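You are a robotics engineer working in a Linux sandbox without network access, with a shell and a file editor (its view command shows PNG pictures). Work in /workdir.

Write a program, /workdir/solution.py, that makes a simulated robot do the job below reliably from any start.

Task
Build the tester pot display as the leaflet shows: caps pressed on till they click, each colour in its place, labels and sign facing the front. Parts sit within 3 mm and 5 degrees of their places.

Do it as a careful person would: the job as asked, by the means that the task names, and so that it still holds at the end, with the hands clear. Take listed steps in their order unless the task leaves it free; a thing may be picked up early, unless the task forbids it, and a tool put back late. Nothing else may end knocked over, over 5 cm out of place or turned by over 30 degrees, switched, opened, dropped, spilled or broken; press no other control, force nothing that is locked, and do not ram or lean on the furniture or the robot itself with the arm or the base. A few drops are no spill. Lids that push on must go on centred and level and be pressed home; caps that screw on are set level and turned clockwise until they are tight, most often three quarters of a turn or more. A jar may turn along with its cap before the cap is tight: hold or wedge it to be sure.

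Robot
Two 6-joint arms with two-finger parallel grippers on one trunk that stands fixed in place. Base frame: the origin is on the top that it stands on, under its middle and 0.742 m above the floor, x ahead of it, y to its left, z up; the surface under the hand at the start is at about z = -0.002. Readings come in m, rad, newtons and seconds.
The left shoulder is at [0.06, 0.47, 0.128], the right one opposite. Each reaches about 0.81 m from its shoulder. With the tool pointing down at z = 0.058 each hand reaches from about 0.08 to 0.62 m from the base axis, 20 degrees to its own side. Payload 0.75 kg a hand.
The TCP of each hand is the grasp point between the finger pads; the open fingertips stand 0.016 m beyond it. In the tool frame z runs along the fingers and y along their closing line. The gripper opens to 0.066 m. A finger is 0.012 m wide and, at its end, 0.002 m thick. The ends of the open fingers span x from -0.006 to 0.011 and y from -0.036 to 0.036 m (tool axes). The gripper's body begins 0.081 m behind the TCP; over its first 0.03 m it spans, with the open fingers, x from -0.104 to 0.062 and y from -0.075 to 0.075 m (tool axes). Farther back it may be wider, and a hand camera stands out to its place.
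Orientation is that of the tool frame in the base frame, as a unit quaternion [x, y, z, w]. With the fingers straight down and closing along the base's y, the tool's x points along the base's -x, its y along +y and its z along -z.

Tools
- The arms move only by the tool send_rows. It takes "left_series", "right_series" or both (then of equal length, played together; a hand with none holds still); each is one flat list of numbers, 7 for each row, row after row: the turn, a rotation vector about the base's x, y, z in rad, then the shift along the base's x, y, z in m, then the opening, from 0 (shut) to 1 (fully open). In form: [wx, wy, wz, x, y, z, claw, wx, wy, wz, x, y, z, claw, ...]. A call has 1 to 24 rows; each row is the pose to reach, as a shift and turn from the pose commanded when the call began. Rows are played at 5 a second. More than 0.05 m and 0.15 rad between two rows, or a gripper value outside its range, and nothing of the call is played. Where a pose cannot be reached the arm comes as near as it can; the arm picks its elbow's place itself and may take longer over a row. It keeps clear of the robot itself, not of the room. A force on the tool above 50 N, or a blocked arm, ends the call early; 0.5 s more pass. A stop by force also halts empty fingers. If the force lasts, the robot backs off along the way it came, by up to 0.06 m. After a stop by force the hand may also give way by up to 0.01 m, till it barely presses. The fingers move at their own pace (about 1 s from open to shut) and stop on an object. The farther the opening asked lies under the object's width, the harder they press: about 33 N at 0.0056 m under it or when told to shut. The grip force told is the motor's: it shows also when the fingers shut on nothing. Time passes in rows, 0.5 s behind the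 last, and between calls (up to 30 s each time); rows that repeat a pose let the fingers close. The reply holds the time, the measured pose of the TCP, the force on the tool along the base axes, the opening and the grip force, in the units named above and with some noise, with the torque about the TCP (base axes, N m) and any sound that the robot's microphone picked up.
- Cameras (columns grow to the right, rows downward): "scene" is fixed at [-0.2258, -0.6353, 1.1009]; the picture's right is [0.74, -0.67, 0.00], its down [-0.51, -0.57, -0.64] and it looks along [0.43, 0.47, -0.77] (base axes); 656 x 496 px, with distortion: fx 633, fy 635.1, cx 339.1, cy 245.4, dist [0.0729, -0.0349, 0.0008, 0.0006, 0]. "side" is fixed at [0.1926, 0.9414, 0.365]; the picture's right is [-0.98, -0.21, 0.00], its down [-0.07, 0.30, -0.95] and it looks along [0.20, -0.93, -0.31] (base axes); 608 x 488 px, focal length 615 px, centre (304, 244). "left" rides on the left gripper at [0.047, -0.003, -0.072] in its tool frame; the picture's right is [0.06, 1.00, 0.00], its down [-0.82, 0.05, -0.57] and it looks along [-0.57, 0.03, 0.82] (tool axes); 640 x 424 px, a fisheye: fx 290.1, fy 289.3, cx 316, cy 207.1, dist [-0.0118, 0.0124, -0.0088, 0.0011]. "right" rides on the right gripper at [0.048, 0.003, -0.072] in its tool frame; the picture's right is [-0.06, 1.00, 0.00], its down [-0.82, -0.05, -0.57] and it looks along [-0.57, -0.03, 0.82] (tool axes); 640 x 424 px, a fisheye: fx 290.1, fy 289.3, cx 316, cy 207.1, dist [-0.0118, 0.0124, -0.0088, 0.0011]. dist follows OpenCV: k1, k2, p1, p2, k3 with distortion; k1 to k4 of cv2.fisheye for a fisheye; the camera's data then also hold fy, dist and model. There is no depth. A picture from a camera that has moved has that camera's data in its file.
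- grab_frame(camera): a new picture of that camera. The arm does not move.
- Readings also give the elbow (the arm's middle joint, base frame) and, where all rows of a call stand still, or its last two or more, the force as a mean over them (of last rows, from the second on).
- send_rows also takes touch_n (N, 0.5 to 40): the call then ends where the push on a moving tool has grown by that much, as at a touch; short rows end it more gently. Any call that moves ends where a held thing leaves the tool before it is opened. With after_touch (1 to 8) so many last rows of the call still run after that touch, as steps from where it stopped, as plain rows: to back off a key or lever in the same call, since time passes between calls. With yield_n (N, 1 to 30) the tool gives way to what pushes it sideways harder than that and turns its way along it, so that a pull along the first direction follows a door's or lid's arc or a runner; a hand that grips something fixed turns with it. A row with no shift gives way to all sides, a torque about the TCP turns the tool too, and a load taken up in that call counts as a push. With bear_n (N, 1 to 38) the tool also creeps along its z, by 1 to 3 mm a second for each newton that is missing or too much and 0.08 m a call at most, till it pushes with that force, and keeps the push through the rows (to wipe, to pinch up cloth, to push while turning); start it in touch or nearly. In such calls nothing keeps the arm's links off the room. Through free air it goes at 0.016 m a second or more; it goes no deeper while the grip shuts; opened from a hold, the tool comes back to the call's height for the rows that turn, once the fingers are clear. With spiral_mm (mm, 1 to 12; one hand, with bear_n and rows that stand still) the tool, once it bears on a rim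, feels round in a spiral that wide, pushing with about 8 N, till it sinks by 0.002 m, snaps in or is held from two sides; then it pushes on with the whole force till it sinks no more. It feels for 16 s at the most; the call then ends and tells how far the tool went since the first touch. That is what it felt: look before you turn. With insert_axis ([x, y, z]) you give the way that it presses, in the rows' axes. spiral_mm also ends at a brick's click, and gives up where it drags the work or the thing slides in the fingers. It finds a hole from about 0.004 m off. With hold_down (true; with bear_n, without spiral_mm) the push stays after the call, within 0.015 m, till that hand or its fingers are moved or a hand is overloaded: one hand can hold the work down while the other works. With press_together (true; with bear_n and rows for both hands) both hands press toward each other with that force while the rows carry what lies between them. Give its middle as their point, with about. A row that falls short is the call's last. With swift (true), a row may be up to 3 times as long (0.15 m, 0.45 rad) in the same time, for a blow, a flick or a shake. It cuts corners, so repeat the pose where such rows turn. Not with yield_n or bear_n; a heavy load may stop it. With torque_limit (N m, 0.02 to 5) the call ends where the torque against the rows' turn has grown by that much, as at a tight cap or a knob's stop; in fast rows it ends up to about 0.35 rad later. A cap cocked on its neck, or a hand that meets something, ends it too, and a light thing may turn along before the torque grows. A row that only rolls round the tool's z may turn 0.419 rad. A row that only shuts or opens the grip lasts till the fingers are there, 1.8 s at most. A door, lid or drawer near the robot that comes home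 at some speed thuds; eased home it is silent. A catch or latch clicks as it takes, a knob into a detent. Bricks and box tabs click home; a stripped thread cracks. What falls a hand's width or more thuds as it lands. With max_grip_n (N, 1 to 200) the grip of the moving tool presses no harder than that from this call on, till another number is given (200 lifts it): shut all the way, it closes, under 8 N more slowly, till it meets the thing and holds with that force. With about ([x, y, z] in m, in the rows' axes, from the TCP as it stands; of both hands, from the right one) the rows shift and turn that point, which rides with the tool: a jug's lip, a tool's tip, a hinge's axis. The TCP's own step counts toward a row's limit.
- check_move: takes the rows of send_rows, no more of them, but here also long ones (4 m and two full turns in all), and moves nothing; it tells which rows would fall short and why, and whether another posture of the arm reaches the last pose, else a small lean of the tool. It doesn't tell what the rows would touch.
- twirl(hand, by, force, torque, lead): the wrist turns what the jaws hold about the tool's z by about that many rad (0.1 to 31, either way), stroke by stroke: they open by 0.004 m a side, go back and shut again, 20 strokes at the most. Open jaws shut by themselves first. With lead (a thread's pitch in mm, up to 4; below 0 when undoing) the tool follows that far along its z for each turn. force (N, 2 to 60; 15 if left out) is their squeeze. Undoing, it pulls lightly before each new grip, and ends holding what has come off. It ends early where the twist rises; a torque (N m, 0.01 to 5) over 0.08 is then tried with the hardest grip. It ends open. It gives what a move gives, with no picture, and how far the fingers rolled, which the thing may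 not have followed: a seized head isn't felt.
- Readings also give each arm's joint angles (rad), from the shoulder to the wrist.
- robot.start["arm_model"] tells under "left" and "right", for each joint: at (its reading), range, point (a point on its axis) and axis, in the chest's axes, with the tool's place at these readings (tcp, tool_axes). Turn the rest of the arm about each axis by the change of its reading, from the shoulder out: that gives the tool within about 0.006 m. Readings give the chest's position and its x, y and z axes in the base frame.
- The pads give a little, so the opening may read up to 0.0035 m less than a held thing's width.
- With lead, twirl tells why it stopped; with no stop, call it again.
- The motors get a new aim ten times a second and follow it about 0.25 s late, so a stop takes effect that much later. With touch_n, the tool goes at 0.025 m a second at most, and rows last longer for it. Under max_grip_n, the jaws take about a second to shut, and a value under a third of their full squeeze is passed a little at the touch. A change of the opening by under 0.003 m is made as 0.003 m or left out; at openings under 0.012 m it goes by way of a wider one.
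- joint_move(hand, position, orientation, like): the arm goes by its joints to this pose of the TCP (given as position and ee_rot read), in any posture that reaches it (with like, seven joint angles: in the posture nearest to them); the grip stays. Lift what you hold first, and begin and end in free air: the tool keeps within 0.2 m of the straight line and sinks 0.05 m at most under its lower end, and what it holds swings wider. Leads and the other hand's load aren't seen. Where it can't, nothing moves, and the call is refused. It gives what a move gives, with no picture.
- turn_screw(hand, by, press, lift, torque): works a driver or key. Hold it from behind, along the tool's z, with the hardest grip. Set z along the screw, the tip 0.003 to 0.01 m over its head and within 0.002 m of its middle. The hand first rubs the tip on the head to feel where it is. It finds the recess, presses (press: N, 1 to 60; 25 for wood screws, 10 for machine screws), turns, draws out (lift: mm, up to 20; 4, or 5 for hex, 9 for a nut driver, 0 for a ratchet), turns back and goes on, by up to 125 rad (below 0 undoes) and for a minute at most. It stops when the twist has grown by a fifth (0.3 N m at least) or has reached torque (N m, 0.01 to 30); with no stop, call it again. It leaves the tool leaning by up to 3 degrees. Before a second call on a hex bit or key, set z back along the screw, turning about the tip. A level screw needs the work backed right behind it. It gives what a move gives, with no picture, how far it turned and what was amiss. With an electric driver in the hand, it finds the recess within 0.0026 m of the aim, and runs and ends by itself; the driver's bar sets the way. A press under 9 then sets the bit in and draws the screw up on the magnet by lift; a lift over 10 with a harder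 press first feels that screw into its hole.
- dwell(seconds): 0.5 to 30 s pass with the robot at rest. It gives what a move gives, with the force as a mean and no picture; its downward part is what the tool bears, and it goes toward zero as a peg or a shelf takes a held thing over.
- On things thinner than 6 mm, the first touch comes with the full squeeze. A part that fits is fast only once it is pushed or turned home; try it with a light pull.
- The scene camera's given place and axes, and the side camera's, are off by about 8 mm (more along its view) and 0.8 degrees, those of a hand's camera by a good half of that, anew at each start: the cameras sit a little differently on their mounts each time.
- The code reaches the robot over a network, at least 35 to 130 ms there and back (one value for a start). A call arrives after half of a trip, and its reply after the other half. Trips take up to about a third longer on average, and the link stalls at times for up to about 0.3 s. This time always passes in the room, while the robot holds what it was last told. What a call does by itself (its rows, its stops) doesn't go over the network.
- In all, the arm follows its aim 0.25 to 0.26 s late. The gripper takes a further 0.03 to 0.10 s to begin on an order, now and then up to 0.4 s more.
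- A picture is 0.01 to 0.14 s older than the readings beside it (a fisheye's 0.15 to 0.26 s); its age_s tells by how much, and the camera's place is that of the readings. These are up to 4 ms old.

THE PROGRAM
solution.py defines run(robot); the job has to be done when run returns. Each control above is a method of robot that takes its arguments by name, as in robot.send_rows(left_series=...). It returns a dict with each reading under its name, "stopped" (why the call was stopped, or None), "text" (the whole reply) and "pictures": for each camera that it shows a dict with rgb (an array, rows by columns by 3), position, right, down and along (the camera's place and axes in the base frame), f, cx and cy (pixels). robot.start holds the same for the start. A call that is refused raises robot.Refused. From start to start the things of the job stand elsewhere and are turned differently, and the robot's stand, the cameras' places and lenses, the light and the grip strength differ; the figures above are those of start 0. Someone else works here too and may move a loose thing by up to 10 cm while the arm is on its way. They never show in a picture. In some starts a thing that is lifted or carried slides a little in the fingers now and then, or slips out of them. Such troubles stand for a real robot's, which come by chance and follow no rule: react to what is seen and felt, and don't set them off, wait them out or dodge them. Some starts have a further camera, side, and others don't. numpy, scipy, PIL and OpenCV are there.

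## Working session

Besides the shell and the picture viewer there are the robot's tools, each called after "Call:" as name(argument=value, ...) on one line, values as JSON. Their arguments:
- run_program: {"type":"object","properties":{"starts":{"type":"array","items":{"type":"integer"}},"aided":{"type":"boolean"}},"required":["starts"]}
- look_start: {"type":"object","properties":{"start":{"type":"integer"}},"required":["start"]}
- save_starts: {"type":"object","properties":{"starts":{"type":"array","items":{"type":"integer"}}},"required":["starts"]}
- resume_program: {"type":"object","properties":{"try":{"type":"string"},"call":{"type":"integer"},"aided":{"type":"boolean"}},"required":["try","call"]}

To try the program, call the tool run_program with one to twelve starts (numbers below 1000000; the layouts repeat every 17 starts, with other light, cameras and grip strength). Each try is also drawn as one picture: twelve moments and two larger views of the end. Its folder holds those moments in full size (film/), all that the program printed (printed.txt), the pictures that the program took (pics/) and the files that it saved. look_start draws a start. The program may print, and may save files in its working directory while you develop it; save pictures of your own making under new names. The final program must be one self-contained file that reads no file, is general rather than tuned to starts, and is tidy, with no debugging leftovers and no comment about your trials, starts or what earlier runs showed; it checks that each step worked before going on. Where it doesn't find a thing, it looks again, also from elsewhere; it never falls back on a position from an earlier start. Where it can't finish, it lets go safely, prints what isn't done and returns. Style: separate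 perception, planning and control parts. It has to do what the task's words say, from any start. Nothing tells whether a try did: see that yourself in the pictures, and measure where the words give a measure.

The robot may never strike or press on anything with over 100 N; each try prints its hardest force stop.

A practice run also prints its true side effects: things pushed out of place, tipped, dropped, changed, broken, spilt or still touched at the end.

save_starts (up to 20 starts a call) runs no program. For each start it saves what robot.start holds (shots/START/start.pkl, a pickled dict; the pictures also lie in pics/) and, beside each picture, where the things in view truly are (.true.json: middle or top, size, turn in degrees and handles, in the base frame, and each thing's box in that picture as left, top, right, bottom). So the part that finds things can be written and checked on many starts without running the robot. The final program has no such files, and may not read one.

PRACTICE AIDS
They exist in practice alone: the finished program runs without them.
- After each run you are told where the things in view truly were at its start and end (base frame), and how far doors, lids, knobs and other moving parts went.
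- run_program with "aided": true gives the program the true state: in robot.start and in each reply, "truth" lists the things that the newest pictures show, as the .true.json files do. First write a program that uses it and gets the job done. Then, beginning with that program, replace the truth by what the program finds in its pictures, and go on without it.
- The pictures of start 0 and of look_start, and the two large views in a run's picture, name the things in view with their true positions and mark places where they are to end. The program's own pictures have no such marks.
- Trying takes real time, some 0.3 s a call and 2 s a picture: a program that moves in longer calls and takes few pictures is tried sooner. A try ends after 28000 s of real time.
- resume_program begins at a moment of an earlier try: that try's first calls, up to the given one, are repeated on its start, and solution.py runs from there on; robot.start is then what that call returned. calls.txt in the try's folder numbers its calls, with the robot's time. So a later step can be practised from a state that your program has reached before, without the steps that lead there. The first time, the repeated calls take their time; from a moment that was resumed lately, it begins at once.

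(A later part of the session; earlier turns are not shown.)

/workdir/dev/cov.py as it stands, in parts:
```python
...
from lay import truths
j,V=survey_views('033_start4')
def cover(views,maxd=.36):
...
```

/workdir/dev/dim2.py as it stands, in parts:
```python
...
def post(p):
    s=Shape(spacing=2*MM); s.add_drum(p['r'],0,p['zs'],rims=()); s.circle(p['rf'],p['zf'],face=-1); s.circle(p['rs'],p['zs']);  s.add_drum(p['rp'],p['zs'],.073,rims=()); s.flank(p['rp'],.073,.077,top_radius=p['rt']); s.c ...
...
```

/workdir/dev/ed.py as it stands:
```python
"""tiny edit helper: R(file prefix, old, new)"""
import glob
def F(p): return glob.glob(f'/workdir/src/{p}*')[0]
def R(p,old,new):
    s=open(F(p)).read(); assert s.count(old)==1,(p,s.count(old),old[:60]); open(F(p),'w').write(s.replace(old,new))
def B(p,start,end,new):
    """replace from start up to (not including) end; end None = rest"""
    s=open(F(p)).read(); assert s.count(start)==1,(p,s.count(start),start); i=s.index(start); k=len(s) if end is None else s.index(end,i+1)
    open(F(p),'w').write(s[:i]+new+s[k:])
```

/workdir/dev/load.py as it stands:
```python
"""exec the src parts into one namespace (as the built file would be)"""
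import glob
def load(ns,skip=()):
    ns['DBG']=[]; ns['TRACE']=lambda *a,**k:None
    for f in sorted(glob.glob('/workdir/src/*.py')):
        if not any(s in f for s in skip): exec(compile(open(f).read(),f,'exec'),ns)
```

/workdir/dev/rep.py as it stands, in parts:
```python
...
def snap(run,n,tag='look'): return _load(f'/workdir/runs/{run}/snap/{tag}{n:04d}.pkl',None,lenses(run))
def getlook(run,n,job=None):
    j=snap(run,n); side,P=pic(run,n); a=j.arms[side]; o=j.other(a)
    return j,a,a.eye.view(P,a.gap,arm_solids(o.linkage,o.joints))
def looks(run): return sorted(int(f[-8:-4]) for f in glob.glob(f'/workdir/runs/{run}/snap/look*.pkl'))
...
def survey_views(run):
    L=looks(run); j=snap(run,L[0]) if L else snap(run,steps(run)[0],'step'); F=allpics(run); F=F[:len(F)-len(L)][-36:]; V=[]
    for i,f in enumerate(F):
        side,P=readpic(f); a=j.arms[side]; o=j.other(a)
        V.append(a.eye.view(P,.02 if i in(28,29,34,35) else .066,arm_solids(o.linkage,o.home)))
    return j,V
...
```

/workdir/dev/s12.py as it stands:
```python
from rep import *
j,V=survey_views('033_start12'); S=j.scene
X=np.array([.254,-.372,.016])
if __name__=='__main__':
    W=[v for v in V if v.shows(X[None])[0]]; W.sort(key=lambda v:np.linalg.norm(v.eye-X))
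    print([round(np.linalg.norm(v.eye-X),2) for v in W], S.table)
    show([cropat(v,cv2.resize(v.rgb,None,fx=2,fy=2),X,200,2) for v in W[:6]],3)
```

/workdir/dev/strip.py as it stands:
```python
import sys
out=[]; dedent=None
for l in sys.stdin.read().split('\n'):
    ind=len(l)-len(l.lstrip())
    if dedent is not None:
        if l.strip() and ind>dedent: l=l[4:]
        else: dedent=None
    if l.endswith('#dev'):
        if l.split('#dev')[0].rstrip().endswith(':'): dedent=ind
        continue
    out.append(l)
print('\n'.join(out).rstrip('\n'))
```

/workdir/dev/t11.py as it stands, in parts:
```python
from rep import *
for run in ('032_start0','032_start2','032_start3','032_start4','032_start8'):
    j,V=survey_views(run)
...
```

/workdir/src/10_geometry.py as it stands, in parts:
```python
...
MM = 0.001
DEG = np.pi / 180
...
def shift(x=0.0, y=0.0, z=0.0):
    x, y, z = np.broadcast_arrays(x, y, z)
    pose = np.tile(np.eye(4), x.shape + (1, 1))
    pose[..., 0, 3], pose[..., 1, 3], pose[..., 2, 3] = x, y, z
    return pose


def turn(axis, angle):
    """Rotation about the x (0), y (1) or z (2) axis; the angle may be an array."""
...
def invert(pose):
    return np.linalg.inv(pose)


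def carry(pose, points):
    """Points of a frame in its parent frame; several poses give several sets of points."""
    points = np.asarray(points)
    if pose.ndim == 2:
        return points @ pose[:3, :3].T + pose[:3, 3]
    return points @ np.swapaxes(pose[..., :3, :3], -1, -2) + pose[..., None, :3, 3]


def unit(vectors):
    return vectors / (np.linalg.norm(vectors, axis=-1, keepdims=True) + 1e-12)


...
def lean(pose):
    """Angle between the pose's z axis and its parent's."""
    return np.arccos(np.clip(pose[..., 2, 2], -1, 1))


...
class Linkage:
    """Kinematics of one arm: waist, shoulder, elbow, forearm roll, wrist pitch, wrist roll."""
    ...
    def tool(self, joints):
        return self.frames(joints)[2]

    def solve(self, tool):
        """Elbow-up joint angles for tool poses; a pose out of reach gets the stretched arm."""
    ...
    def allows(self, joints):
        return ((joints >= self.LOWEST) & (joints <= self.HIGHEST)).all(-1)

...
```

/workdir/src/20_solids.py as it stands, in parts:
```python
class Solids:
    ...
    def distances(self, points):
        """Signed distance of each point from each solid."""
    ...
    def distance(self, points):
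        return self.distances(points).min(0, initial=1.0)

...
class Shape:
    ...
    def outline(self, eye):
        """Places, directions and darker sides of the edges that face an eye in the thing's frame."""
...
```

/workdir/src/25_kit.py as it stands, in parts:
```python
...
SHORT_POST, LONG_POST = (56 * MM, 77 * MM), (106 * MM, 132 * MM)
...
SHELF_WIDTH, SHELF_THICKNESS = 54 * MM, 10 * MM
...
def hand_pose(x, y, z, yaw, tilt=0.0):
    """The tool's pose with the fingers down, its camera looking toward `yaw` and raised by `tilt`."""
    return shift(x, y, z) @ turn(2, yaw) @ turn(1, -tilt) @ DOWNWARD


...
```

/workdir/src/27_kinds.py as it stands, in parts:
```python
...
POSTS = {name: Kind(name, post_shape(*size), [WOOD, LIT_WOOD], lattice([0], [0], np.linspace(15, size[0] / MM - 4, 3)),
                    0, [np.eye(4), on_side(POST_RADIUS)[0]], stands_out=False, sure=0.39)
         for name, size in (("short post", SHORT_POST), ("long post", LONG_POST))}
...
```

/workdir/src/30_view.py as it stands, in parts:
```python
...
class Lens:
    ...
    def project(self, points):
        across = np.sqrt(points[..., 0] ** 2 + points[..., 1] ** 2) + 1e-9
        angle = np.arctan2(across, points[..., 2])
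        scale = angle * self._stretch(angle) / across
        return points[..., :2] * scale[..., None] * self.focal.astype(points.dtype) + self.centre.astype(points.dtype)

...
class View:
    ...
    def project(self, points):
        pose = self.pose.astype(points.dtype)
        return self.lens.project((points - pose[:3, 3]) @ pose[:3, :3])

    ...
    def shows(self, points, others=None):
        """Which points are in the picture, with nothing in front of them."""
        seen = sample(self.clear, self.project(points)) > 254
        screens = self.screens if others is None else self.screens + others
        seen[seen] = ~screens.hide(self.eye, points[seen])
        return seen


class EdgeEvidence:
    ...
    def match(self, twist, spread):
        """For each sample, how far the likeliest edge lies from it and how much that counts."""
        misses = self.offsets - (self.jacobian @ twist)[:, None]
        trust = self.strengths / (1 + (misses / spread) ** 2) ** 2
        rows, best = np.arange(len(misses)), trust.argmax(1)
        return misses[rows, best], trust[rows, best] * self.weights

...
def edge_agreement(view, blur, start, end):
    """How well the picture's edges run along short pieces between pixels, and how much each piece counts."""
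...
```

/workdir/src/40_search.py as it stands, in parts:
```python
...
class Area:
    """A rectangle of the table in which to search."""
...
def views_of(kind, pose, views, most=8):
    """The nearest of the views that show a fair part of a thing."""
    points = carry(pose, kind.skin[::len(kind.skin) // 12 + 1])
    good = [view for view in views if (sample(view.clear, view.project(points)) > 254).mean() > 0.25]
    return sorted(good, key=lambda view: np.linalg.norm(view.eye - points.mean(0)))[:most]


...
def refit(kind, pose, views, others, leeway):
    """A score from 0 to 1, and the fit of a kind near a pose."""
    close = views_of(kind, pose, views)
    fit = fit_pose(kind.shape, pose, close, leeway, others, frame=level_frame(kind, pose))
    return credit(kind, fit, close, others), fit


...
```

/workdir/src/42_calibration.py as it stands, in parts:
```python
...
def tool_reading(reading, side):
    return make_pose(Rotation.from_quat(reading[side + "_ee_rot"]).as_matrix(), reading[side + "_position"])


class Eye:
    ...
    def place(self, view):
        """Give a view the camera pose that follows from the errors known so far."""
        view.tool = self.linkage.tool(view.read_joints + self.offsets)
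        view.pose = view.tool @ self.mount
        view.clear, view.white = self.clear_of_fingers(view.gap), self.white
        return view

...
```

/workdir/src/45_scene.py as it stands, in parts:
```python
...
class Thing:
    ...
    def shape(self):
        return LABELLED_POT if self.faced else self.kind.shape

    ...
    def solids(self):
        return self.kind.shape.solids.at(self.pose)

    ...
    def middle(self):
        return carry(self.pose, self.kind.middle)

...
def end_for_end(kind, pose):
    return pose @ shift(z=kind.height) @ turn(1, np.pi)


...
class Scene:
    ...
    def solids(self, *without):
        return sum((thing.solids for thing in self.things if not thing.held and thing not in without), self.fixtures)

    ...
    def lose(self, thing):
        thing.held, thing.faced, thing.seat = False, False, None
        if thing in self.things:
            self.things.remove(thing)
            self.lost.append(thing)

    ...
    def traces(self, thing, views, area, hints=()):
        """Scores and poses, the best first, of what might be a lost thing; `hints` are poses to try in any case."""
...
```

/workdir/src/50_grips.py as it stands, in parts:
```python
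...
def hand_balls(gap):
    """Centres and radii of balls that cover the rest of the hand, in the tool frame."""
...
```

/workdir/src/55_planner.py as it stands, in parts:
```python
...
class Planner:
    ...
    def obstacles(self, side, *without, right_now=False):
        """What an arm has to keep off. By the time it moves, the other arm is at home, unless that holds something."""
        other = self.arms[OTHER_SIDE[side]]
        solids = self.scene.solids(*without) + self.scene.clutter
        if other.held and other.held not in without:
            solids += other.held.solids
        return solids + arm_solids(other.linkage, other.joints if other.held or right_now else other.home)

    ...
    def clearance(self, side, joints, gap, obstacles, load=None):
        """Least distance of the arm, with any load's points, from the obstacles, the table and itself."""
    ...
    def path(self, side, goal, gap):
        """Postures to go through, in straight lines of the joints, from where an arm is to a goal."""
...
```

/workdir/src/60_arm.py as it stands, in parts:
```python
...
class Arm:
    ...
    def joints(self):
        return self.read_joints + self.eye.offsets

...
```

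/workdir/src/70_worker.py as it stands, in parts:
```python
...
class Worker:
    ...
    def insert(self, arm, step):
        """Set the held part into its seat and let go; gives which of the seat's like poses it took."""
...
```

```bash
cd /workdir/dev && python - <<'E'
from ed import *
R('45','''def end_for_end(kind, pose):
    return pose @ shift(z=kind.height) @ turn(1, np.pi)
''','''def end_for_end(kind, pose):
    """The pose in which a thing is turned over, with its body (for a post, all but the peg) in the same place."""
    return pose @ shift(z=POST_SIZES.get(kind.name, [kind.height])[0]) @ turn(1, np.pi)
''')
R('25','''SHORT_POST, LONG_POST = (56 * MM, 77 * MM), (106 * MM, 132 * MM)
''','''POST_SIZES = {"short post": (56 * MM, 77 * MM), "long post": (106 * MM, 132 * MM)}
''')
R('27','''for name, size in (("short post", SHORT_POST), ("long post", LONG_POST))}''','''for name, size in POST_SIZES.items()}''')
R('48','''for post in (SHORT_POST, LONG_POST))
    short_peg, long_peg = (post[1] - post[0] for post in (SHORT_POST, LONG_POST))''','''for post in POST_SIZES.values())
    short_peg, long_peg = (height - shoulder for shoulder, height in POST_SIZES.values())''')
R('48','''(foot + post[0] + SHELF_THICKNESS for post in POST_SIZES.values())''','''(foot + shoulder + SHELF_THICKNESS for shoulder, _ in POST_SIZES.values())''')
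R('50','''for name, (top, _) in (("short post", SHORT_POST), ("long post", LONG_POST))))}''','''for name, (top, _) in POST_SIZES.items()))}''')
E
grep -n "SHORT_POST\|LONG_POST" ../src/*.py *.py; grep -n "traces" ../runs/033_start12/trace.txt | awk '$6>0.36' | cut -c1-200 | head -30; sed -n 1852,1960p ../runs/033_start12/trace.txt | cut -c1-170 | head -50
```

```text
2:167 267s   traces short post 0.41 [584.1 -372.9 7.6] 89 0.40 [580.1 -340.7 7.5] 88 0.39 [589.7 -422.6 7.8] 89
6:217 382s   traces short post 0.49 [417.4 -489.0 70.6] 179 0.47 [409.7 -511.5 -5.2] 0 0.42 [422.9 -471.2 72.6] 179
10:268 473s   traces short post 0.49 [564.0 -345.1 31.7] 90 0.45 [570.0 -408.8 34.1] 91 0.45 [563.0 -334.2 31.5] 89
14:318 556s   traces short post 0.37 [587.5 -389.2 7.4] 86 0.36 [574.6 -337.3 25.2] 95 0.35 [586.5 -415.7 20.9] 84
22:422 741s   traces short post 0.39 [344.8 -415.9 24.3] 91 0.39 [422.7 -407.9 27.7] 96 0.35 [257.1 -125.5 1.9] 89
141:639 1150s   traces short post 0.50 [292.0 378.0 16.1] 92 0.37 [216.2 381.5 8.8] 80 0.27 [366.7 302.8 32.7] 94
181:687 1227s   traces short post 0.43 [344.3 610.6 8.9] 92 0.40 [379.8 610.7 10.4] 93 0.40 [305.3 610.6 7.7] 89
223:737 1314s   traces short post 0.43 [216.6 589.2 20.1] 89 0.35 [288.5 586.5 25.4] 92 0.32 [208.3 441.2 16.6] 90
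532:988 1677s   traces short post 0.48 [219.2 386.8 2.5] 89 0.45 [199.7 381.9 7.2] 96 0.44 [276.6 389.3 3.6] 91
553:1013 1718s   traces short post 0.37 [273.5 453.7 3.3] 88 0.35 [300.7 453.4 1.1] 87 0.34 [226.5 451.9 3.9] 90
573:1037 1758s   traces short post 0.50 [220.7 388.0 1.2] 84 0.49 [279.2 387.3 5.0] 90 0.46 [206.2 383.7 5.8] 88
604:1074 1818s   traces short post 0.50 [218.5 582.2 26.0] 87 0.41 [296.1 587.7 25.4] 89 0.41 [210.5 383.8 3.7] 87
625:1099 1859s   traces short post 0.38 [210.0 384.2 2.2] 86 0.32 [287.8 385.4 7.5] 90 0.31 [277.6 387.5 2.5] 86
743:1237 2116s   traces short post 0.37 [345.4 603.1 20.2] 89 0.34 [294.0 600.3 20.2] 87 0.31 [455.0 480.7 3.7] 96
829:1339 2290s   traces short post 0.45 [335.9 -372.4 20.5] 92 0.41 [315.4 -373.8 20.2] 84 0.40 [291.4 -371.3 24.4] 95
861:1377 2356s   traces short post 0.46 [570.6 -287.9 10.1] 79 0.36 [393.9 -375.6 12.9] 90 0.35 [345.7 -376.6 12.0] 87
906:1430 2449s   traces short post 0.41 [341.6 -386.5 4.5] 89 0.36 [326.6 -387.6 5.7] 91 0.35 [295.8 -389.6 6.4] 92
950:1482 2546s   traces short post 0.38 [585.9 -375.6 8.0] 83 0.37 [588.2 -397.5 7.2] 83 0.36 [583.6 -365.0 7.9] 88
970:1506 2590s   traces short post 0.43 [596.3 -404.4 33.3] 91 0.42 [586.5 -326.9 33.4] 91 0.26 [589.5 -387.4 29.6] 90
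1092:1621 2774s   traces short post 0.38 [582.0 -379.0 17.6] 92 0.36 [577.9 -344.7 16.9] 90 0.35 [586.0 -423.6 21.3] 96
1113:1646 2822s   traces short post 0.38 [590.3 -369.6 27.0] 90 0.34 [600.2 -447.4 27.5] 90 0.32 [592.9 -391.3 27.2] 89
1133:1670 2861s   traces short post 0.44 [558.1 -333.9 30.2] 91 0.43 [555.5 -321.4 31.3] 94 0.43 [560.9 -336.9 27.8] 94
1266:1827 3134s   traces short post 0.54 [294.9 -390.8 -4.1] 83 0.45 [265.7 -372.8 29.5] 92 0.44 [265.4 -374.6 27.4] 91
1408:1993 3450s   traces short post 0.50 [225.1 377.3 15.6] 101 0.49 [289.0 385.8 7.2] 82 0.48 [297.6 390.4 0.6] 84
1458:2053 3551s   traces short post 0.38 [342.9 655.3 3.7] 88 0.33 [267.6 651.7 3.7] 90 0.31 [281.9 651.9 7.2] 93
1469:2066 3572s   traces short post 0.53 [229.6 584.1 24.8] 91 0.42 [287.6 591.9 23.5] 91 0.39 [211.1 588.5 20.4] 89
1490:2091 3614s   traces short post 0.37 [274.2 454.3 4.8] 90 0.34 [227.2 451.9 4.2] 93 0.32 [301.0 453.6 1.6] 89
1514:2117 3652s   traces short post 0.37 [254.7 650.8 0.7] 90 0.36 [331.5 654.9 0.6] 90 0.35 [295.4 652.3 9.2] 93
1555:2166 3730s   traces short post 0.52 [223.0 583.1 25.3] 89 0.43 [214.2 585.5 22.9] 92 0.43 [285.9 588.5 24.0] 88
1597:2216 3812s   traces short post 0.43 [383.0 650.1 13.7] 83 0.38 [307.2 639.3 18.6] 90 0.32 [381.3 628.0 3.3] 89
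2516 4346s STEP short post right 5.2 stage  tilt 70
2517 4354s     > send_rows stops so far: 1
2518 4359s     > send_rows stops so far: 1
2519 4360s     > joint_move stops so far: 1
2520 4361s     > dwell stops so far: 1
2521 4361s   track short post score 0.62 (0.78 0.49 0.52) moved [-2.6 0.4 -1.2 3.1 0.4 -0.0]
2522 4363s     > send_rows stops so far: 1
2523 4364s     > joint_move stops so far: 1
2524 4365s     > dwell stops so far: 1
2525 4365s   track short post score 0.58 (0.73 0.47 0.67) moved [2.6 0.1 0.7 -0.0 -4.8 -0.0]
2526 4366s     > joint_move stops so far: 1
2527 4367s     > joint_move stops so far: 1
2528 4368s     > send_rows stops so far: 1
2528 4368s   gap 18.6 hold off [0.6 1.1 0.3 0.4 -3.5 0.7]
2529 4370s     > send_rows stops so far: 1
2530 4371s     > joint_move stops so far: 1
2531 4377s     > send_rows stops so far: 1
2532 4379s     > send_rows stops so far: 1
2533 4380s     > joint_move stops so far: 1
2534 4381s     > dwell stops so far: 1
2535 4381s   held 0.60 0.60 55 [-0.1 0.1 2.8 -0.0 5.0 0.1] [-0.1 0.1 2.8 -0.0 5.7 0.1] 
2536 4383s     > send_rows stops so far: 1
2537 4384s     > joint_move stops so far: 1
2538 4385s     > dwell stops so far: 1
2539 4385s   held 0.62 0.44 53 [-0.4 -0.0 0.0 0.0 2.4 -0.5] [2.8 -0.0 0.7 0.0 3.4 -0.6] 
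2540 4386s     > joint_move stops so far: 1
2540 4386s   lower [1.6 0.8 18.8] [23.8]
2541 4387s     > joint_move stops so far: 1
2541 4387s   lower [1.8 1.0 17.9] [28.6]
2542 4388s     > joint_move stops so far: 1
2542 4388s   lower [1.5 0.8 16.8] [15.7]
2543 4388s     > joint_move stops so far: 1
2543 4388s   lower [1.2 0.7 16.8] [16.7]
2544 4389s     > joint_move stops so far: 1
2544 4389s   lower [1.2 0.8 16.8] [20.3]
2545 4390s     > dwell stops so far: 1
2546 4390s   held 0.47 0.59 53 [0.7 0.2 -2.3 0.1 -3.1 -0.8] [-2.5 0.1 -0.6 0.0 2.1 -0.4] SLID
2546 4390s   height [19.0]
2547 4392s     > send_rows stops so far: 1
2548 4393s     > joint_move stops so far: 1
2549 4395s     > send_rows stops so far: 1
2550 4396s     > joint_move stops so far: 1
2551 4397s     > dwell stops so far: 1
2552 4397s   held 0.59 0.60 42 [-0.3 0.0 -0.1 -0.0 1.2 0.1] [-0.3 0.0 -0.2 -0.0 1.9 0.1] 
2553 4398s     > joint_move stops so far: 1
2553 4398s   lower [1.2 1.1 18.2] [27.2]
2554 4399s     > joint_move stops so far: 1
2554 4399s   lower [1.1 1.0 16.8] [36.1]
2555 4400s     > joint_move stops so far: 1
2555 4400s   lower [1.1 1.0 16.8] [22.6]
```

```bash
cd /workdir/dev && sed -n 95,177p ../src/20_solids.py; grep -n "traces" ../runs/033_start12/trace.txt | tail -12 | cut -c1-200
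```

```text
    def __init__(self, tone=0, spacing=3 * MM):
        self.tone, self.spacing = tone, spacing
        self.solids = Solids()
        self.edges = np.zeros((0, 5, 3))
        self.flanks = np.zeros((0, 6))

    def _shares(self, length, least=2):
        count = max(least, int(round(length / self.spacing)))
        return (np.arange(count)[:, None] + 0.5) / count

    def _add(self, points, pieces, first, second, darker=None):
        darker = self.tone * (np.asarray(first) + second) if darker is None else darker
        self.edges = np.r_[self.edges, np.stack(np.broadcast_arrays(points, pieces, first, second, darker), 1)]

    def line(self, start, end, first, second, darker=None):
        start, way = np.array(start, float), np.subtract(end, start)
        shares = self._shares(np.linalg.norm(way))
        self._add(start + shares * way, way / len(shares), np.array(first, float), np.array(second, float), darker)

    def circle(self, radius, z, x=0.0, y=0.0, face=1, sunk=False):
        """The rim of a drum's top (face 1) or bottom (face -1), or that of a hole sunk into a top."""
        angles = 2 * np.pi * self._shares(2 * np.pi * radius, least=12)[:, 0]
        out = np.c_[np.cos(angles), np.sin(angles), 0 * angles]
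        pieces = np.cross(UP, out) * 2 * np.pi * radius / len(angles)
        self._add([x, y, z] + radius * out, pieces, face * UP, face * UP if sunk else out, -out if sunk else None)

    def flank(self, radius, bottom, top, x=0.0, y=0.0, top_radius=None):
        """A round side, whose outline depends on where it is seen from."""
        growth = 0 if top_radius is None else top_radius - radius
        shares = self._shares(top - bottom)
        rows = np.broadcast_arrays(x, y, bottom + shares * (top - bottom), radius + shares * growth,
                                   growth / (top - bottom), (top - bottom) / len(shares))
        self.flanks = np.r_[self.flanks, np.hstack(rows)]

    def add_drum(self, radius, bottom, top, x=0.0, y=0.0, rims=(-1, 1)):
        self.solids += drum(radius, bottom, top, x, y)
        self.flank(radius, bottom, top, x, y)
        for face in rims:
            self.circle(radius, top if face > 0 else bottom, x, y, face)

    def add_box(self, length, width, bottom, top, foot=True):
        self.solids += box([-length / 2, -width / 2, bottom], [length / 2, width / 2, top])
        middle, half = np.array([0, 0, bottom + top]) / 2, np.diag([length, width, top - bottom]) / 2
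        for axis, a, b in itertools.product(range(3), (-1, 1), (-1, 1)):
            first, second = a * half[axis - 1], b * half[axis - 2]
            centre = middle + first + second
            if foot or centre[2] >= middle[2]:
                self.line(centre - half[axis], centre + half[axis], unit(first), unit(second))

    def add_shape(self, other, pose):
        """Take in another shape, which stands upright at a pose in this one's frame."""
        edges = other.edges @ pose[:3, :3].T
        edges[:, 0] += pose[:3, 3]
        self.edges = np.r_[self.edges, edges]
        self.flanks = np.r_[self.flanks, np.c_[carry(pose, other.flanks[:, :3]), other.flanks[:, 3:]]]
        self.solids += other.solids.at(pose)

    def skin(self, spacing):
        """Points on the edges and the round sides, about one in each cube of that size."""
        ring = np.array([[1, 0, 0], [0, 1, 0], [-1, 0, 0], [0, -1, 0]])
        points = np.r_[self.edges[:, 0], (self.flanks[:, None, :3] + self.flanks[:, None, 3:4] * ring).reshape(-1, 3)]
        return points[np.unique(np.floor(points / spacing + 0.01), axis=0, return_index=True)[1]]

    def outline(self, eye):
        """Places, directions and darker sides of the edges that face an eye in the thing's frame."""
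        points, pieces, first, second, darker = np.moveaxis(self.edges, 1, 0)
        sight = unit(eye - points)
        facing = np.sort([(first * sight).sum(1), (second * sight).sum(1)], 0)
        crease = (facing[0] > 0) & ((first * second).sum(1) < 0.99)
        keep = (facing[1] > 0.08) & ~(crease & (facing[0] < 0.15))
        parts = [(points[keep], pieces[keep], (darker * ~crease[:, None])[keep])]
        centres, (radii, slopes, lengths) = self.flanks[:, :3], self.flanks[:, 3:].T
        offset = eye - centres
        cosine = (radii + slopes * offset[:, 2]) / (np.hypot(offset[:, 0], offset[:, 1]) + 1e-9)
        keep = np.abs(cosine) < 0.97
        for sign in (-1, 1):
            angles = np.arctan2(offset[:, 1], offset[:, 0]) + sign * np.arccos(np.clip(cosine, -1, 1))
            out = np.c_[np.cos(angles), np.sin(angles), 0 * angles]
            parts.append(((centres + radii[:, None] * out)[keep],
                          ((UP + slopes[:, None] * out) * lengths[:, None])[keep], self.tone * out[keep]))
        points, pieces, darker = (np.vstack(column) for column in zip(*parts))
        keep = ~self.solids.grown(-0.6 * MM).hide(eye, points)
        return points[keep], pieces[keep], darker[keep]
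1726:2369 4082s   traces short post 0.25 [189.5 -29.2 3.4] 96 0.21 [207.2 41.5 17.3] 88 0.19 [168.6 193.5 -5.4] 0
1740:2385 4116s   traces short post 0.19 [179.7 -103.0 -7.9] 82 0.18 [177.5 -86.7 3.2] 91 0.17 [181.8 -67.2 2.8] 91
1751:2398 4144s   traces short post 0.17 [180.4 -61.4 13.7] 90 0.15 [189.2 0.2 -1.0] 88 0.15 [206.9 66.2 9.2] 84
1764:2413 4170s   traces short post 0.14 [170.1 191.7 72.3] 178 0.14 [170.1 194.6 -3.7] 3 0.13 [197.4 182.3 -5.0] 1
1776:2427 4195s   traces short post 0.26 [441.4 63.7 15.8] 92 0.26 [298.7 155.0 -7.4] 0 0.25 [419.8 67.9 15.7] 94
1788:2441 4220s   traces short post 0.18 [398.8 69.4 15.8] 93 0.17 [367.5 78.7 13.3] 90 0.16 [442.2 63.1 13.3] 90
1799:2454 4244s   traces short post 0.15 [296.4 151.5 71.2] 178 0.13 [293.6 151.3 -9.3] 2 0.12 [298.1 161.7 18.9] 92
1811:2468 4268s   traces short post 0.22 [421.2 63.0 14.8] 90 0.19 [401.2 67.5 14.7] 90 0.18 [362.1 75.7 14.8] 90
1821:2480 4287s   traces short post 0.31 [343.5 -409.3 27.7] 89 0.28 [315.1 -380.1 24.2] 85 0.26 [292.2 -384.1 30.7] 94
1831:2492 4307s   traces short post 0.33 [312.2 -373.7 32.1] 96 0.28 [387.6 -374.4 22.6] 83 0.25 [393.7 -397.2 23.6] 97
1841:2504 4326s   traces short post 0.29 [287.9 -385.4 5.8] 90 0.28 [330.0 -383.2 5.4] 90 0.25 [366.6 -381.6 5.3] 90
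1851:2516 4346s   traces short post 0.41 [251.5 -357.3 21.4] 100 0.38 [274.6 -425.5 -2.5] 71 0.25 [302.7 -402.1 27.2] 80
```

```bash
cd /workdir/dev && cat > t2.py <<'E'
from s12 import *
import re
run='033_start12'; L=looks(run); kind=POSTS['short post']
def feats(pose,views,others):
    acc=np.zeros((3,2))
    for view in views_of(kind,pose,views):
        points,pieces,_=kind.shape.outline(carry(invert(pose),view.eye)); seen=view.shows(carry(pose,points),others)
        points,pieces=points[seen],pieces[seen]
        a,w=edge_agreement(view,1.2,*(view.project(carry(pose,e)) for e in(points,points+.3*pieces)))
        along=np.abs(unit(pieces)[:,2])>.9; g=np.where(~along,2,points[:,2]>.056)
        for k in range(3): acc[k]+=a[g==k].sum(),w[g==k].sum()
    return acc[:,0]/(acc[:,1]+5)
def rep(S,th,views,area,tag):
    for s,p in S.traces(th,views,area)[:3]:
        o=S.solids(th); sk=carry(p,kind.skin)
        print(tag,'%.2f'%s,np.round(carry(p,kind.middle)*1000),'%.0f'%(lean(p)/DEG),'body/peg/cross',feats(p,views,o),'pen %.0f table %.0f'%(o.distance(sk).min()*1000,(sk[:,2].min()-S.table)*1000))
th=[t for t in S.things+S.lost if t.name=='short post' and (t.pose is None or not t.upright)][0]; S.lose(th)
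rep(S,th,V,Area(.25,-.37,.05),'survey')
for line in open(f'/workdir/runs/{run}/trace.txt'):
    m=re.match(r'(\d+) \d+s +traces short post ([\d.]+) \[(\S+) (\S+) (\S+)\]',line)
    if m and (float(m[2])>.47 or int(m[1]) in(2516,1506)):
        n=int(m[1]); ns=[k for k in L if k<=n][-3:]; vs=[getlook(run,k) for k in ns]; S2=vs[-1][0].scene
        t2=[t for t in S2.things+S2.lost if t.name=='short post' and t.seat is None][-1]
        if t2 not in S2.lost and np.linalg.norm(t2.middle[:2]-[.229,-.508])<.02: continue
        S2.lose(t2)
        rep(S2,t2,[v for _,_,v in vs],Area(float(m[3])/1000,float(m[4])/1000,.06),n)
E
time python t2.py
```

```text
survey 0.65 [ 263. -391.   10.] 110 body/peg/cross [ 0.64 -0.13  0.32] pen -6 table -1
survey 0.65 [ 263. -391.   10.] 110 body/peg/cross [ 0.64 -0.13  0.32] pen -6 table -1
survey 0.63 [ 257. -374.   16.] 71 body/peg/cross [0.64 0.47 0.3 ] pen 0 table 0
217 0.48 [ 409. -513.   13.] 178 body/peg/cross [0.4  0.   0.05] pen 26 table -20
217 0.47 [ 410. -512.   33.] 0 body/peg/cross [0.39 0.04 0.1 ] pen 27 table 1
217 0.40 [ 417. -489.   33.] 0 body/peg/cross [0.31 0.   0.11] pen 25 table 2
268 0.49 [ 568. -384.   32.] 91 body/peg/cross [ 0.65  0.28 -0.11] pen 21 table 27
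268 0.46 [ 564. -367.   36.] 89 body/peg/cross [ 0.59  0.21 -0.1 ] pen 23 table 30
268 0.45 [ 567. -373.   32.] 89 body/peg/cross [ 0.58  0.31 -0.04] pen 20 table 27
639 0.55 [252. 425.  34.] 90 body/peg/cross [ 0.72 -0.06  0.07] pen 53 table 29
639 0.53 [270. 426.  34.] 91 body/peg/cross [ 0.69  0.15 -0.12] pen 70 table 29
639 0.52 [271. 426.  34.] 92 body/peg/cross [ 0.71 -0.12  0.05] pen 71 table 29
988 0.54 [247. 413.  51.] 103 body/peg/cross [0.59 0.12 0.17] pen 54 table 43
988 0.53 [265. 417.  47.] 85 body/peg/cross [ 0.68 -0.15  0.03] pen 69 table 40
988 0.49 [258. 388.   3.] 89 body/peg/cross [0.57 0.04 0.08] pen 68 table -2
1037 0.50 [259. 386.   5.] 84 body/peg/cross [0.62 0.02 0.09] pen 70 table -3
1037 0.50 [259. 386.   5.] 84 body/peg/cross [0.62 0.02 0.09] pen 70 table -3
1037 0.49 [240. 386.   5.] 92 body/peg/cross [ 0.66 -0.05  0.04] pen 56 table -0
1074 0.52 [259. 583.  27.] 88 body/peg/cross [ 0.59  0.06 -0.05] pen 84 table 21
1074 0.45 [260. 599.  14.] 93 body/peg/cross [ 0.53  0.17 -0.12] pen 93 table 9
1074 0.42 [239. 583.  26.] 91 body/peg/cross [ 0.59 -0.05 -0.02] pen 69 table 21
1506 0.44 [ 588. -339.   33.] 91 body/peg/cross [0.64 0.24 0.01] pen -2 table 28
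1506 0.40 [ 591. -360.   33.] 91 body/peg/cross [ 0.64  0.41 -0.03] pen -2 table 28
1506 0.29 [ 588. -379.   30.] 89 body/peg/cross [ 0.4   0.34 -0.05] pen 1 table 25
1827 0.56 [ 262. -390.   10.] 109 body/peg/cross [0.51 0.   0.31] pen -6 table -1
1827 0.56 [ 262. -390.   10.] 109 body/peg/cross [0.51 0.   0.31] pen -6 table -1
1827 0.54 [ 256. -373.   17.] 71 body/peg/cross [0.52 0.3  0.29] pen 0 table 1
1993 0.53 [250. 380.  13.] 72 body/peg/cross [ 0.67 -0.05  0.1 ] pen 74 table -3
1993 0.53 [267. 386.   6.] 107 body/peg/cross [ 0.68 -0.06  0.09] pen 82 table -3
1993 0.53 [268. 386.   6.] 107 body/peg/cross [ 0.68 -0.06  0.09] pen 82 table -3
2066 0.44 [249. 587.  24.] 93 body/peg/cross [ 0.5   0.2  -0.11] pen 77 table 18
2066 0.40 [230. 585.  25.] 88 body/peg/cross [ 0.52 -0.08 -0.04] pen 63 table 19
2066 0.31 [260. 531.  32.] 92 body/peg/cross [ 0.34  0.22 -0.01] pen 66 table 27
2166 0.52 [262. 584.  26.] 89 body/peg/cross [ 0.58  0.07 -0.02] pen 87 table 21
2166 0.42 [240. 582.  26.] 90 body/peg/cross [ 0.58 -0.03  0.02] pen 70 table 21
2166 0.40 [230. 586.  24.] 93 body/peg/cross [ 0.5  -0.05 -0.05] pen 65 table 19
2516 0.67 [ 257. -373.   16.] 71 body/peg/cross [0.63 0.52 0.37] pen 0 table 1
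2516 0.67 [ 257. -373.   16.] 71 body/peg/cross [0.63 0.52 0.37] pen 0 table 1
2516 0.66 [ 263. -391.   10.] 109 body/peg/cross [ 0.63 -0.29  0.38] pen -6 table -1
real	0m57.344s
user	0m56.785s
sys	0m0.407s
```

```bash
cd /workdir/dev && sed -n 50,80p cal1.py; cat > t3.py <<'E'
from rep import *
def feats(kind,pose,views,others):
    acc=np.zeros((3,2))
    for view in views_of(kind,pose,views):
        points,pieces,_=kind.shape.outline(carry(invert(pose),view.eye)); seen=view.shows(carry(pose,points),others)
        points,pieces=points[seen],pieces[seen]
        a,w=edge_agreement(view,1.2,*(view.project(carry(pose,e)) for e in(points,points+.3*pieces)))
        along=np.abs(unit(pieces)[:,2])>.9; g=np.where(~along,2,points[:,2]>POST_SIZES[kind.name][0])
        for k in range(3): acc[k]+=a[g==k].sum(),w[g==k].sum()
    return acc[:,0]/(acc[:,1]+5)
for run in ['029_start1','029_start5','032_start0','032_start2','032_start3','032_start8','033_start4','033_start6','033_start7','033_start9','033_start10','033_start12']:
    try: j,V=survey_views(run)
    except Exception as e: print(run,e); continue
    S=j.scene
    for t in S.things:
        if 'post' in t.name and t.upright: print(run,t.name,np.round(t.middle*1000),'%.2f'%refit(t.kind,t.pose,V,S.solids(t),S.STANDING)[0],feats(t.kind,t.pose,V,S.solids(t)))
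E
python t3.py
```

```text
def allkinds(): return {k.name:k for k in [BASE,POT,CAP,ARCH,SIGN,RACK,CUP,LEAFLET,*POSTS.values(),*SHELVES.values()]}
def getscene(s):
    c=pickle.load(open(f'/workdir/data/scene{s}.pkl','rb')); S=Scene(); K=allkinds(); S.table=c['table']
    S.things=[Thing(K[k],p,n,f) for k,p,n,f in c['things']]; S.base=S.things[0]; S.base.seat=np.eye(4)
    S.fixtures=Solids(**c['fix']); S.clutter=Solids(**c['clutter']); S.bare_spots=c['bare']; return S,c['err']
def full(s):
    S,err=getscene(s); D=pickle.load(open(f'/workdir/data/survey{s}.pkl','rb')); eyes={h:Eye(D['start'],h) for h in('left','right')}
    for h in eyes: eyes[h].errors=err[h]
    V=loadviews(D,eyes)
    for h,e in eyes.items(): e.balance([v for v in V if v.side==h and v.tag=='survey'])
    for v in V: eyes[v.side].place(v)
    return D,eyes,V,S,truthpose([t for t in D['start']['truth'] if t['name']=='display base'][0])
029_start1 long post [ 368. -360.   69.] 0.45 [0.36 0.28 0.21]
029_start1 long post [ 428. -359.   69.] 0.45 [0.32 0.32 0.24]
029_start1 short post [ 344. -422.   37.] 0.45 [0.36 0.32 0.21]
029_start1 short post [ 490. -406.   37.] 0.40 [0.28 0.12 0.24]
029_start5 long post [ 341. -431.   61.] 0.47 [0.4  0.33 0.19]
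029_start5 long post [ 401. -436.   61.] 0.47 [0.43 0.26 0.2 ]
029_start5 short post [ 203. -255.   28.] 0.47 [0.4  0.42 0.23]
029_start5 short post [ 359. -143.   28.] 0.42 [0.31 0.19 0.26]
032_start0 long post [ 355. -322.   69.] 0.51 [0.44 0.33 0.3 ]
032_start0 long post [ 411. -344.   69.] 0.47 [0.38 0.35 0.24]
032_start0 short post [ 143. -364.   37.] 0.60 [0.58 0.44 0.31]
032_start0 short post [473. -55.  37.] 0.48 [0.38 0.22 0.3 ]
032_start2 long post [ 380. -480.   68.] 0.58 [0.48 0.39 0.22]
032_start2 long post [ 319. -481.   68.] 0.55 [0.46 0.31 0.18]
032_start2 short post [ 180. -199.   36.] 0.60 [0.57 0.51 0.26]
032_start2 short post [ 487. -579.   36.] 0.50 [0.44 0.31 0.13]
032_start3 long post [ 401. -402.   63.] 0.51 [0.37 0.34 0.3 ]
032_start3 long post [ 461. -404.   63.] 0.45 [0.31 0.29 0.2 ]
032_start3 short post [ 345. -475.   30.] 0.53 [0.47 0.32 0.24]
032_start3 short post [ 499. -226.   30.] 0.43 [0.31 0.19 0.23]
032_start8 long post [ 361. -379.   71.] 0.50 [0.4  0.31 0.26]
032_start8 long post [ 422. -379.   71.] 0.47 [0.31 0.35 0.29]
032_start8 short post [ 150. -264.   39.] 0.52 [0.45 0.36 0.24]
032_start8 short post [ 469. -498.   38.] 0.44 [0.33 0.25 0.16]
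033_start4 long post [ 501. -523.   68.] 0.48 [0.36 0.28 0.08]
033_start4 long post [ 561. -520.   67.] 0.44 [ 0.32  0.25 -0.02]
033_start4 short post [ 115. -308.   35.] 0.51 [0.45 0.28 0.22]
033_start6 long post [ 406. -347.   65.] 0.51 [0.42 0.31 0.31]
033_start6 long post [ 465. -341.   65.] 0.49 [0.37 0.39 0.23]
033_start6 short post [ 181. -196.   33.] 0.51 [0.46 0.3  0.28]
033_start6 short post [ 429. -270.   33.] 0.50 [0.42 0.3  0.32]
033_start7 long post [ 379. -323.   62.] 0.47 [0.36 0.24 0.26]
033_start7 long post [ 438. -313.   62.] 0.43 [0.3  0.22 0.24]
033_start7 short post [  98. -156.   30.] 0.54 [0.48 0.42 0.21]
033_start7 short post [  95. -276.   30.] 0.53 [0.46 0.34 0.19]
033_start9 long post [ 362. -410.   67.] 0.49 [0.43 0.31 0.27]
033_start9 long post [ 422. -414.   67.] 0.45 [0.35 0.39 0.17]
033_start9 short post [ 444. -484.   35.] 0.47 [0.44 0.33 0.17]
033_start10 long post [ 403. -354.   62.] 0.51 [0.39 0.26 0.29]
033_start10 long post [ 463. -359.   62.] 0.46 [0.32 0.27 0.21]
033_start10 short post [ 191. -376.   30.] 0.56 [0.44 0.26 0.36]
033_start10 short post [ 373. -270.   30.] 0.52 [0.43 0.29 0.28]
033_start12 long post [ 378. -432.   66.] 0.52 [0.38 0.41 0.29]
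033_start12 long post [ 437. -429.   66.] 0.48 [0.35 0.33 0.23]
033_start12 short post [ 232. -509.   33.] 0.49 [0.38 0.33 0.23]
```

```bash
cd /workdir && tail -8 runs/033_start4/trace.txt | cut -c1-420; tail -6 runs/033_start4/calls.txt | cut -c1-300; grep -h "    >" runs/03[23]*/trace.txt | grep -v "stops so far: [0-9]*$" | cut -d'>' -f2 | sed 's/[0-9.-]\+/N/g' | sort | uniq -c | sort -rn | cut -c1-330 | head -20; grep -h REFUSED runs/03[23]*/trace.txt | cut -c1-250 | head
```

```text
438 753s   traces short post 0.19 [59.5 60.0 4.6] 90 0.18 [62.7 42.7 3.7] 86 0.18 [71.0 -16.6 6.2] 96
450 773s   traces short post 0.28 [222.9 298.6 -0.2] 84 0.26 [199.6 295.1 0.4] 85 0.26 [296.7 306.3 5.3] 98
462 793s   traces short post 0.25 [344.3 398.1 5.7] 86 0.24 [353.7 320.8 8.5] 89 0.20 [310.8 429.2 17.4] 87
475 814s   traces short post 0.32 [390.4 531.6 15.5] 90 0.30 [309.9 522.0 19.4] 97 0.29 [177.6 517.4 3.2] 85
487 834s   traces short post 0.29 [393.3 531.5 13.3] 88 0.28 [344.7 529.0 20.5] 90 0.26 [313.8 520.7 13.8] 90
493 850s     > send_rows left hand out of reach, approached as far as the arm can: row 13 (row 13: the arm would meet the robot's body; short by 0.004 m and 0.122 rad)
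497 854s     > send_rows left hand out of reach, approached as far as the arm can: row 6 (row 6: the arm would meet the robot's body; short by 0.008 m and 0.105 rad)
498 854s REFUSED it found no way there; nothing moved
492 846.3 s send_rows
493 849.5 s send_rows
494 850.7 s joint_move
495 851.8 s dwell
496 851.9 s grab_frame
497 853.9 s send_rows
    109  joint_move stops so far: N, the hardest at N N
     51  send_rows stops so far: N, the hardest at N N
     33  dwell stops so far: N, the hardest at N N
     17  joint_move heard: snap
      3  send_rows stopped in row N (left hand): the held thing left the tool; the commanded pose is now the measured one
      2  send_rows right hand out of reach, approached as far as the arm can: row N (row N: the arm would meet the robot's body; short by N m and N rad)
      2  send_rows left hand out of reach, approached as far as the arm can: row N (row N: the arm would meet the robot's body; short by N m and N rad)
      2  send_rows heard: thud | stopped in row N (right hand): the held thing left the tool; the commanded pose is now the measured one
      1  joint_move stops so far: N, the hardest at N N | stopped (right hand): the force on the tool passed its limit at N N (the readings are from after the stop); the commanded pose is now the measured one
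      1  joint_move stops so far: N | stopped (right hand): the arm was blocked (hand on the robot's body); the commanded pose is now the measured one
      1  dwell heard: snap
509 877s REFUSED it found no way there; nothing moved
1462 2514s REFUSED it found no way there; nothing moved
498 854s REFUSED it found no way there; nothing moved
```

```bash
cd /workdir/dev && grep -h "robot's body" ../runs/03[23]*/trace.txt | cut -c1-200; python - <<'E'
from rep import *
for run,ns in (('033_start4',[496]),('033_start12',[506,507,508,509,510,1458,1459,1460,1461])):
    for n in [k for k in looks(run) if k in ns or k==max(x for x in looks(run) if x<=ns[0])]:
        j=snap(run,n)
        for s,a in j.arms.items():
            if not a.parked:
                c,r=hand_balls(.066); P=carry(a.tool,c); d=j.scene.fixtures.distances(P)-r
                print(run,n,s,a.tool[:3,3],a.tool[:3,2],a.joints,'clear',j.planner.clearance(s,a.joints[None],.066,j.planner.obstacles(s)),np.unravel_index(d.argmin(),d.shape),d.min())
E
sed -n 85,152p ../src/10_geometry.py
```

```text
672 1150s     > send_rows right hand out of reach, approached as far as the arm can: row 11 (row 11: the arm would meet the robot's body; short by 0.003 m and 0.035 rad)
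509 901s     > send_rows right hand out of reach, approached as far as the arm can: row 17 (row 17: the arm would meet the robot's body; short by 0.009 m and 0.14 rad)
510 902s     > joint_move stops so far: 1 | stopped (right hand): the arm was blocked (hand on the robot's body); the commanded pose is now the measured one
1863 3198s     > send_rows right hand out of reach, approached as far as the arm can: row 6 (row 6: the arm would meet the robot's body; short by 0.005 m and 0.087 rad) | stops so far: 1
493 850s     > send_rows left hand out of reach, approached as far as the arm can: row 13 (row 13: the arm would meet the robot's body; short by 0.004 m and 0.122 rad)
497 854s     > send_rows left hand out of reach, approached as far as the arm can: row 6 (row 6: the arm would meet the robot's body; short by 0.008 m and 0.105 rad)
033_start4 496 left [0.17 0.58 0.1 ] [ 0.08 -0.3  -0.95] [-1.06 -0.46  2.5   0.23  1.32 -2.45] clear [0.03] (np.int64(5), np.int64(4)) 0.02509870053704962
033_start12 503 right [ 0.24 -0.47  0.11] [-0.21 -0.22 -0.95] [ 0.17 -0.36  2.37 -0.18  1.38  2.58] clear [0.03] (np.int64(3), np.int64(4)) 0.061131988781373575
033_start12 508 right [ 0.22 -0.49  0.11] [ 0.01 -0.   -1.  ] [-0.16 -0.6   2.49  0.    1.24 -0.94] clear [0.03] (np.int64(3), np.int64(1)) 0.030943798655388773
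033_start12 1459 right [ 0.21 -0.5   0.1 ] [-0.3  -0.08 -0.95] [-0.07 -0.38  2.42 -0.1   1.41  2.84] clear [0.03] (np.int64(3), np.int64(4)) 0.05812183490752271

def lean(pose):
    """Angle between the pose's z axis and its parent's."""
    return np.arccos(np.clip(pose[..., 2, 2], -1, 1))


def blend(start, end, count):
    """Poses along the straight way from start (left out) to end."""
    step = to_twist(invert(start) @ end)
    return np.array([start @ from_twist(step * share) for share in np.arange(1, count + 1) / count])


class Linkage:
    """Kinematics of one arm: waist, shoulder, elbow, forearm roll, wrist pitch, wrist roll."""

    UPPER = np.array([0.05964, 0.0, 0.3])
    FOREARM = 0.3
    HAND = 0.1997
    LOWEST = np.array([-2.95, -1.75, 0.42, -2.95, 0.22, -2.95])
    HIGHEST = np.array([2.95, 1.15, 2.95, 2.95, 2.05, 2.95])

    def __init__(self, side, stand_error=np.zeros(5)):
        self.sign = 1 if side == "left" else -1
        self.root = shift(0.06, 0.47 * self.sign, 0.128) @ from_twist(np.r_[stand_error, 0])
        self.shoulder = self.root[:3, 3]

    def frames(self, joints):
        """Frames of the upper arm, the forearm and the tool; joints may be an array of postures."""
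        q = np.moveaxis(np.asarray(joints, float), -1, 0)
        upper = self.root @ turn(2, -self.sign * q[0]) @ turn(1, q[1])
        fore = upper @ shift(*self.UPPER) @ turn(1, q[2])
        wrist = fore @ shift(z=self.FOREARM) @ turn(2, -self.sign * q[3]) @ turn(1, q[4])
        return upper, fore, wrist @ turn(2, -self.sign * q[5]) @ shift(z=self.HAND)

    def tool(self, joints):
        return self.frames(joints)[2]

    def solve(self, tool):
        """Elbow-up joint angles for tool poses; a pose out of reach gets the stretched arm."""
        tool = invert(self.root) @ tool
        wrist = tool[..., :3, 3] - self.HAND * tool[..., :3, 2]
        out, up = np.hypot(wrist[..., 0], wrist[..., 1]), wrist[..., 2]
        upper, kink = np.linalg.norm(self.UPPER), np.arctan2(self.UPPER[0], self.UPPER[2])
        cosine = (out ** 2 + up ** 2 - upper ** 2 - self.FOREARM ** 2) / (2 * upper * self.FOREARM)
        bend = np.arccos(np.clip(cosine, -1, 1))
        waist = np.arctan2(wrist[..., 1], wrist[..., 0])
        pitch = np.arctan2(out, up) - kink - np.arctan2(self.FOREARM * np.sin(bend),
                                                        upper + self.FOREARM * np.cos(bend))
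        rest = turn(1, -pitch - bend - kink) @ turn(2, -waist) @ tool
        return np.stack([-self.sign * waist, pitch, bend + kink,
                         -self.sign * np.arctan2(rest[..., 1, 2], rest[..., 0, 2]), lean(rest),
                         -self.sign * np.arctan2(rest[..., 2, 1], -rest[..., 2, 0])], -1)

    def allows(self, joints):
        return ((joints >= self.LOWEST) & (joints <= self.HIGHEST)).all(-1)

    def jacobian(self, joints, point=(0, 0, 0)):
        """Shift of a point of the tool, and turn of the tool, for each joint's motion."""
        tools = self.tool(joints + np.vstack([np.zeros(6), 1e-5 * np.eye(6)])) @ shift(*point)
        turns = Rotation.from_matrix(tools[1:, :3, :3] @ tools[0, :3, :3].T).as_rotvec()
        return np.hstack([tools[1:, :3, 3] - tools[0, :3, 3], turns]).T / 1e-5

    def weight_torques(self, joints):
        """Torque that the weight of the links puts on each joint."""
        upper, fore, tool = self.frames(joints + np.vstack([np.zeros(6), 1e-5 * np.eye(6)]))
        elbow, wrist = fore[:, 2, 3], tool[:, 2, 3] - self.HAND * tool[:, 2, 2]
        energy = 9.81 * (0.4 * elbow + 0.375 * (elbow + wrist) + 0.6 * (wrist + 0.08 * tool[:, 2, 2]))
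        return (energy[0] - energy[1:]) / 1e-5
```

View /workdir/start0/pics/000_scene.png

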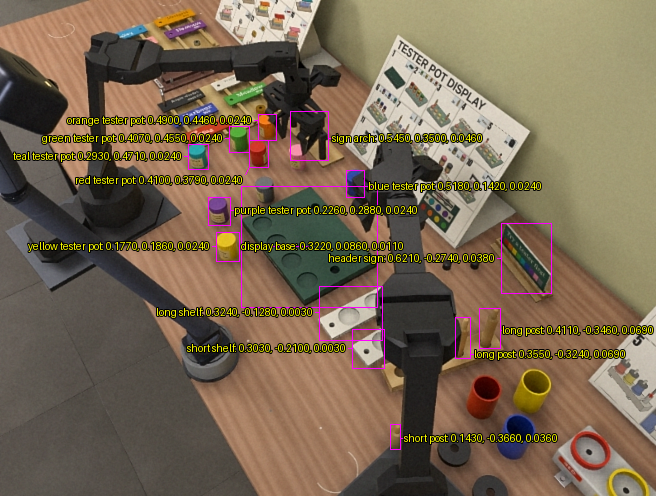

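```bash
cd /workdir && cat build.sh && cat > solution.py <<'E'
import sys,pickle,re; sys.path.insert(0,'/workdir/dev')
from load import load; load(globals())
def run(robot):
    rng=np.random.default_rng(1); L=Linkage('right'); out=[]
    T0=tool_reading(robot.start,'right')
    for k in range(400):
        if len(out)>=150: break
        az=rng.uniform(-0.6,1.3); z=rng.uniform(.02,.2); yaw=rng.uniform(-2.9,2.9); tilt=rng.uniform(-.7,.7)
        poses=[shift(.06,-.47,0)@turn(2,az)@hand_pose(r,0,z,yaw,tilt) for r in np.arange(.25,.049,-.01)]
        Q=L.solve(np.array(poses)); ok=np.cumprod(L.allows(Q)&(np.abs(np.diff(Q,axis=0,prepend=Q[:1])).max(1)<.5))>0
        if ok.sum()<8: continue
        poses=np.array(poses)[ok]
        mid=L.tool(np.linspace(L.solve(T0),Q[0],4)[1:3]); P=np.r_[mid,poses]
        rows=np.c_[Rotation.from_matrix(P[:,:3,:3]@T0[:3,:3].T).as_rotvec(),P[:,:3,3]-T0[:3,3],np.ones(len(P))]
        try: r=robot.check_move(right_series=rows.ravel().tolist())
        except robot.Refused as e: print('ref',e); continue
        out.append((P,r['text']))
        if len(out)<3: print(r['text'][:600])
    pickle.dump(out,open('body.pkl','wb'))
E
```

```text
#!/bin/bash
# build.sh clean | build.sh dev [run_dir call]
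cd /workdir
if [ "$1" = clean ]; then cat src/*.py | python dev/strip.py > solution.py
else
  R=None; [ -n "$2" ] && R="('$2',$3)"
  (echo "import os; os.environ['OMP_NUM_THREADS']=os.environ['OPENBLAS_NUM_THREADS']='1'"; cat src/*.py; echo; echo "RESUME=$R"; echo "cv2.setNumThreads(1)"; cat dev/hooks.py; [ -f dev/extra.py ] && cat dev/extra.py) > solution.py
fi
python -m py_compile solution.py && wc -l solution.py
```

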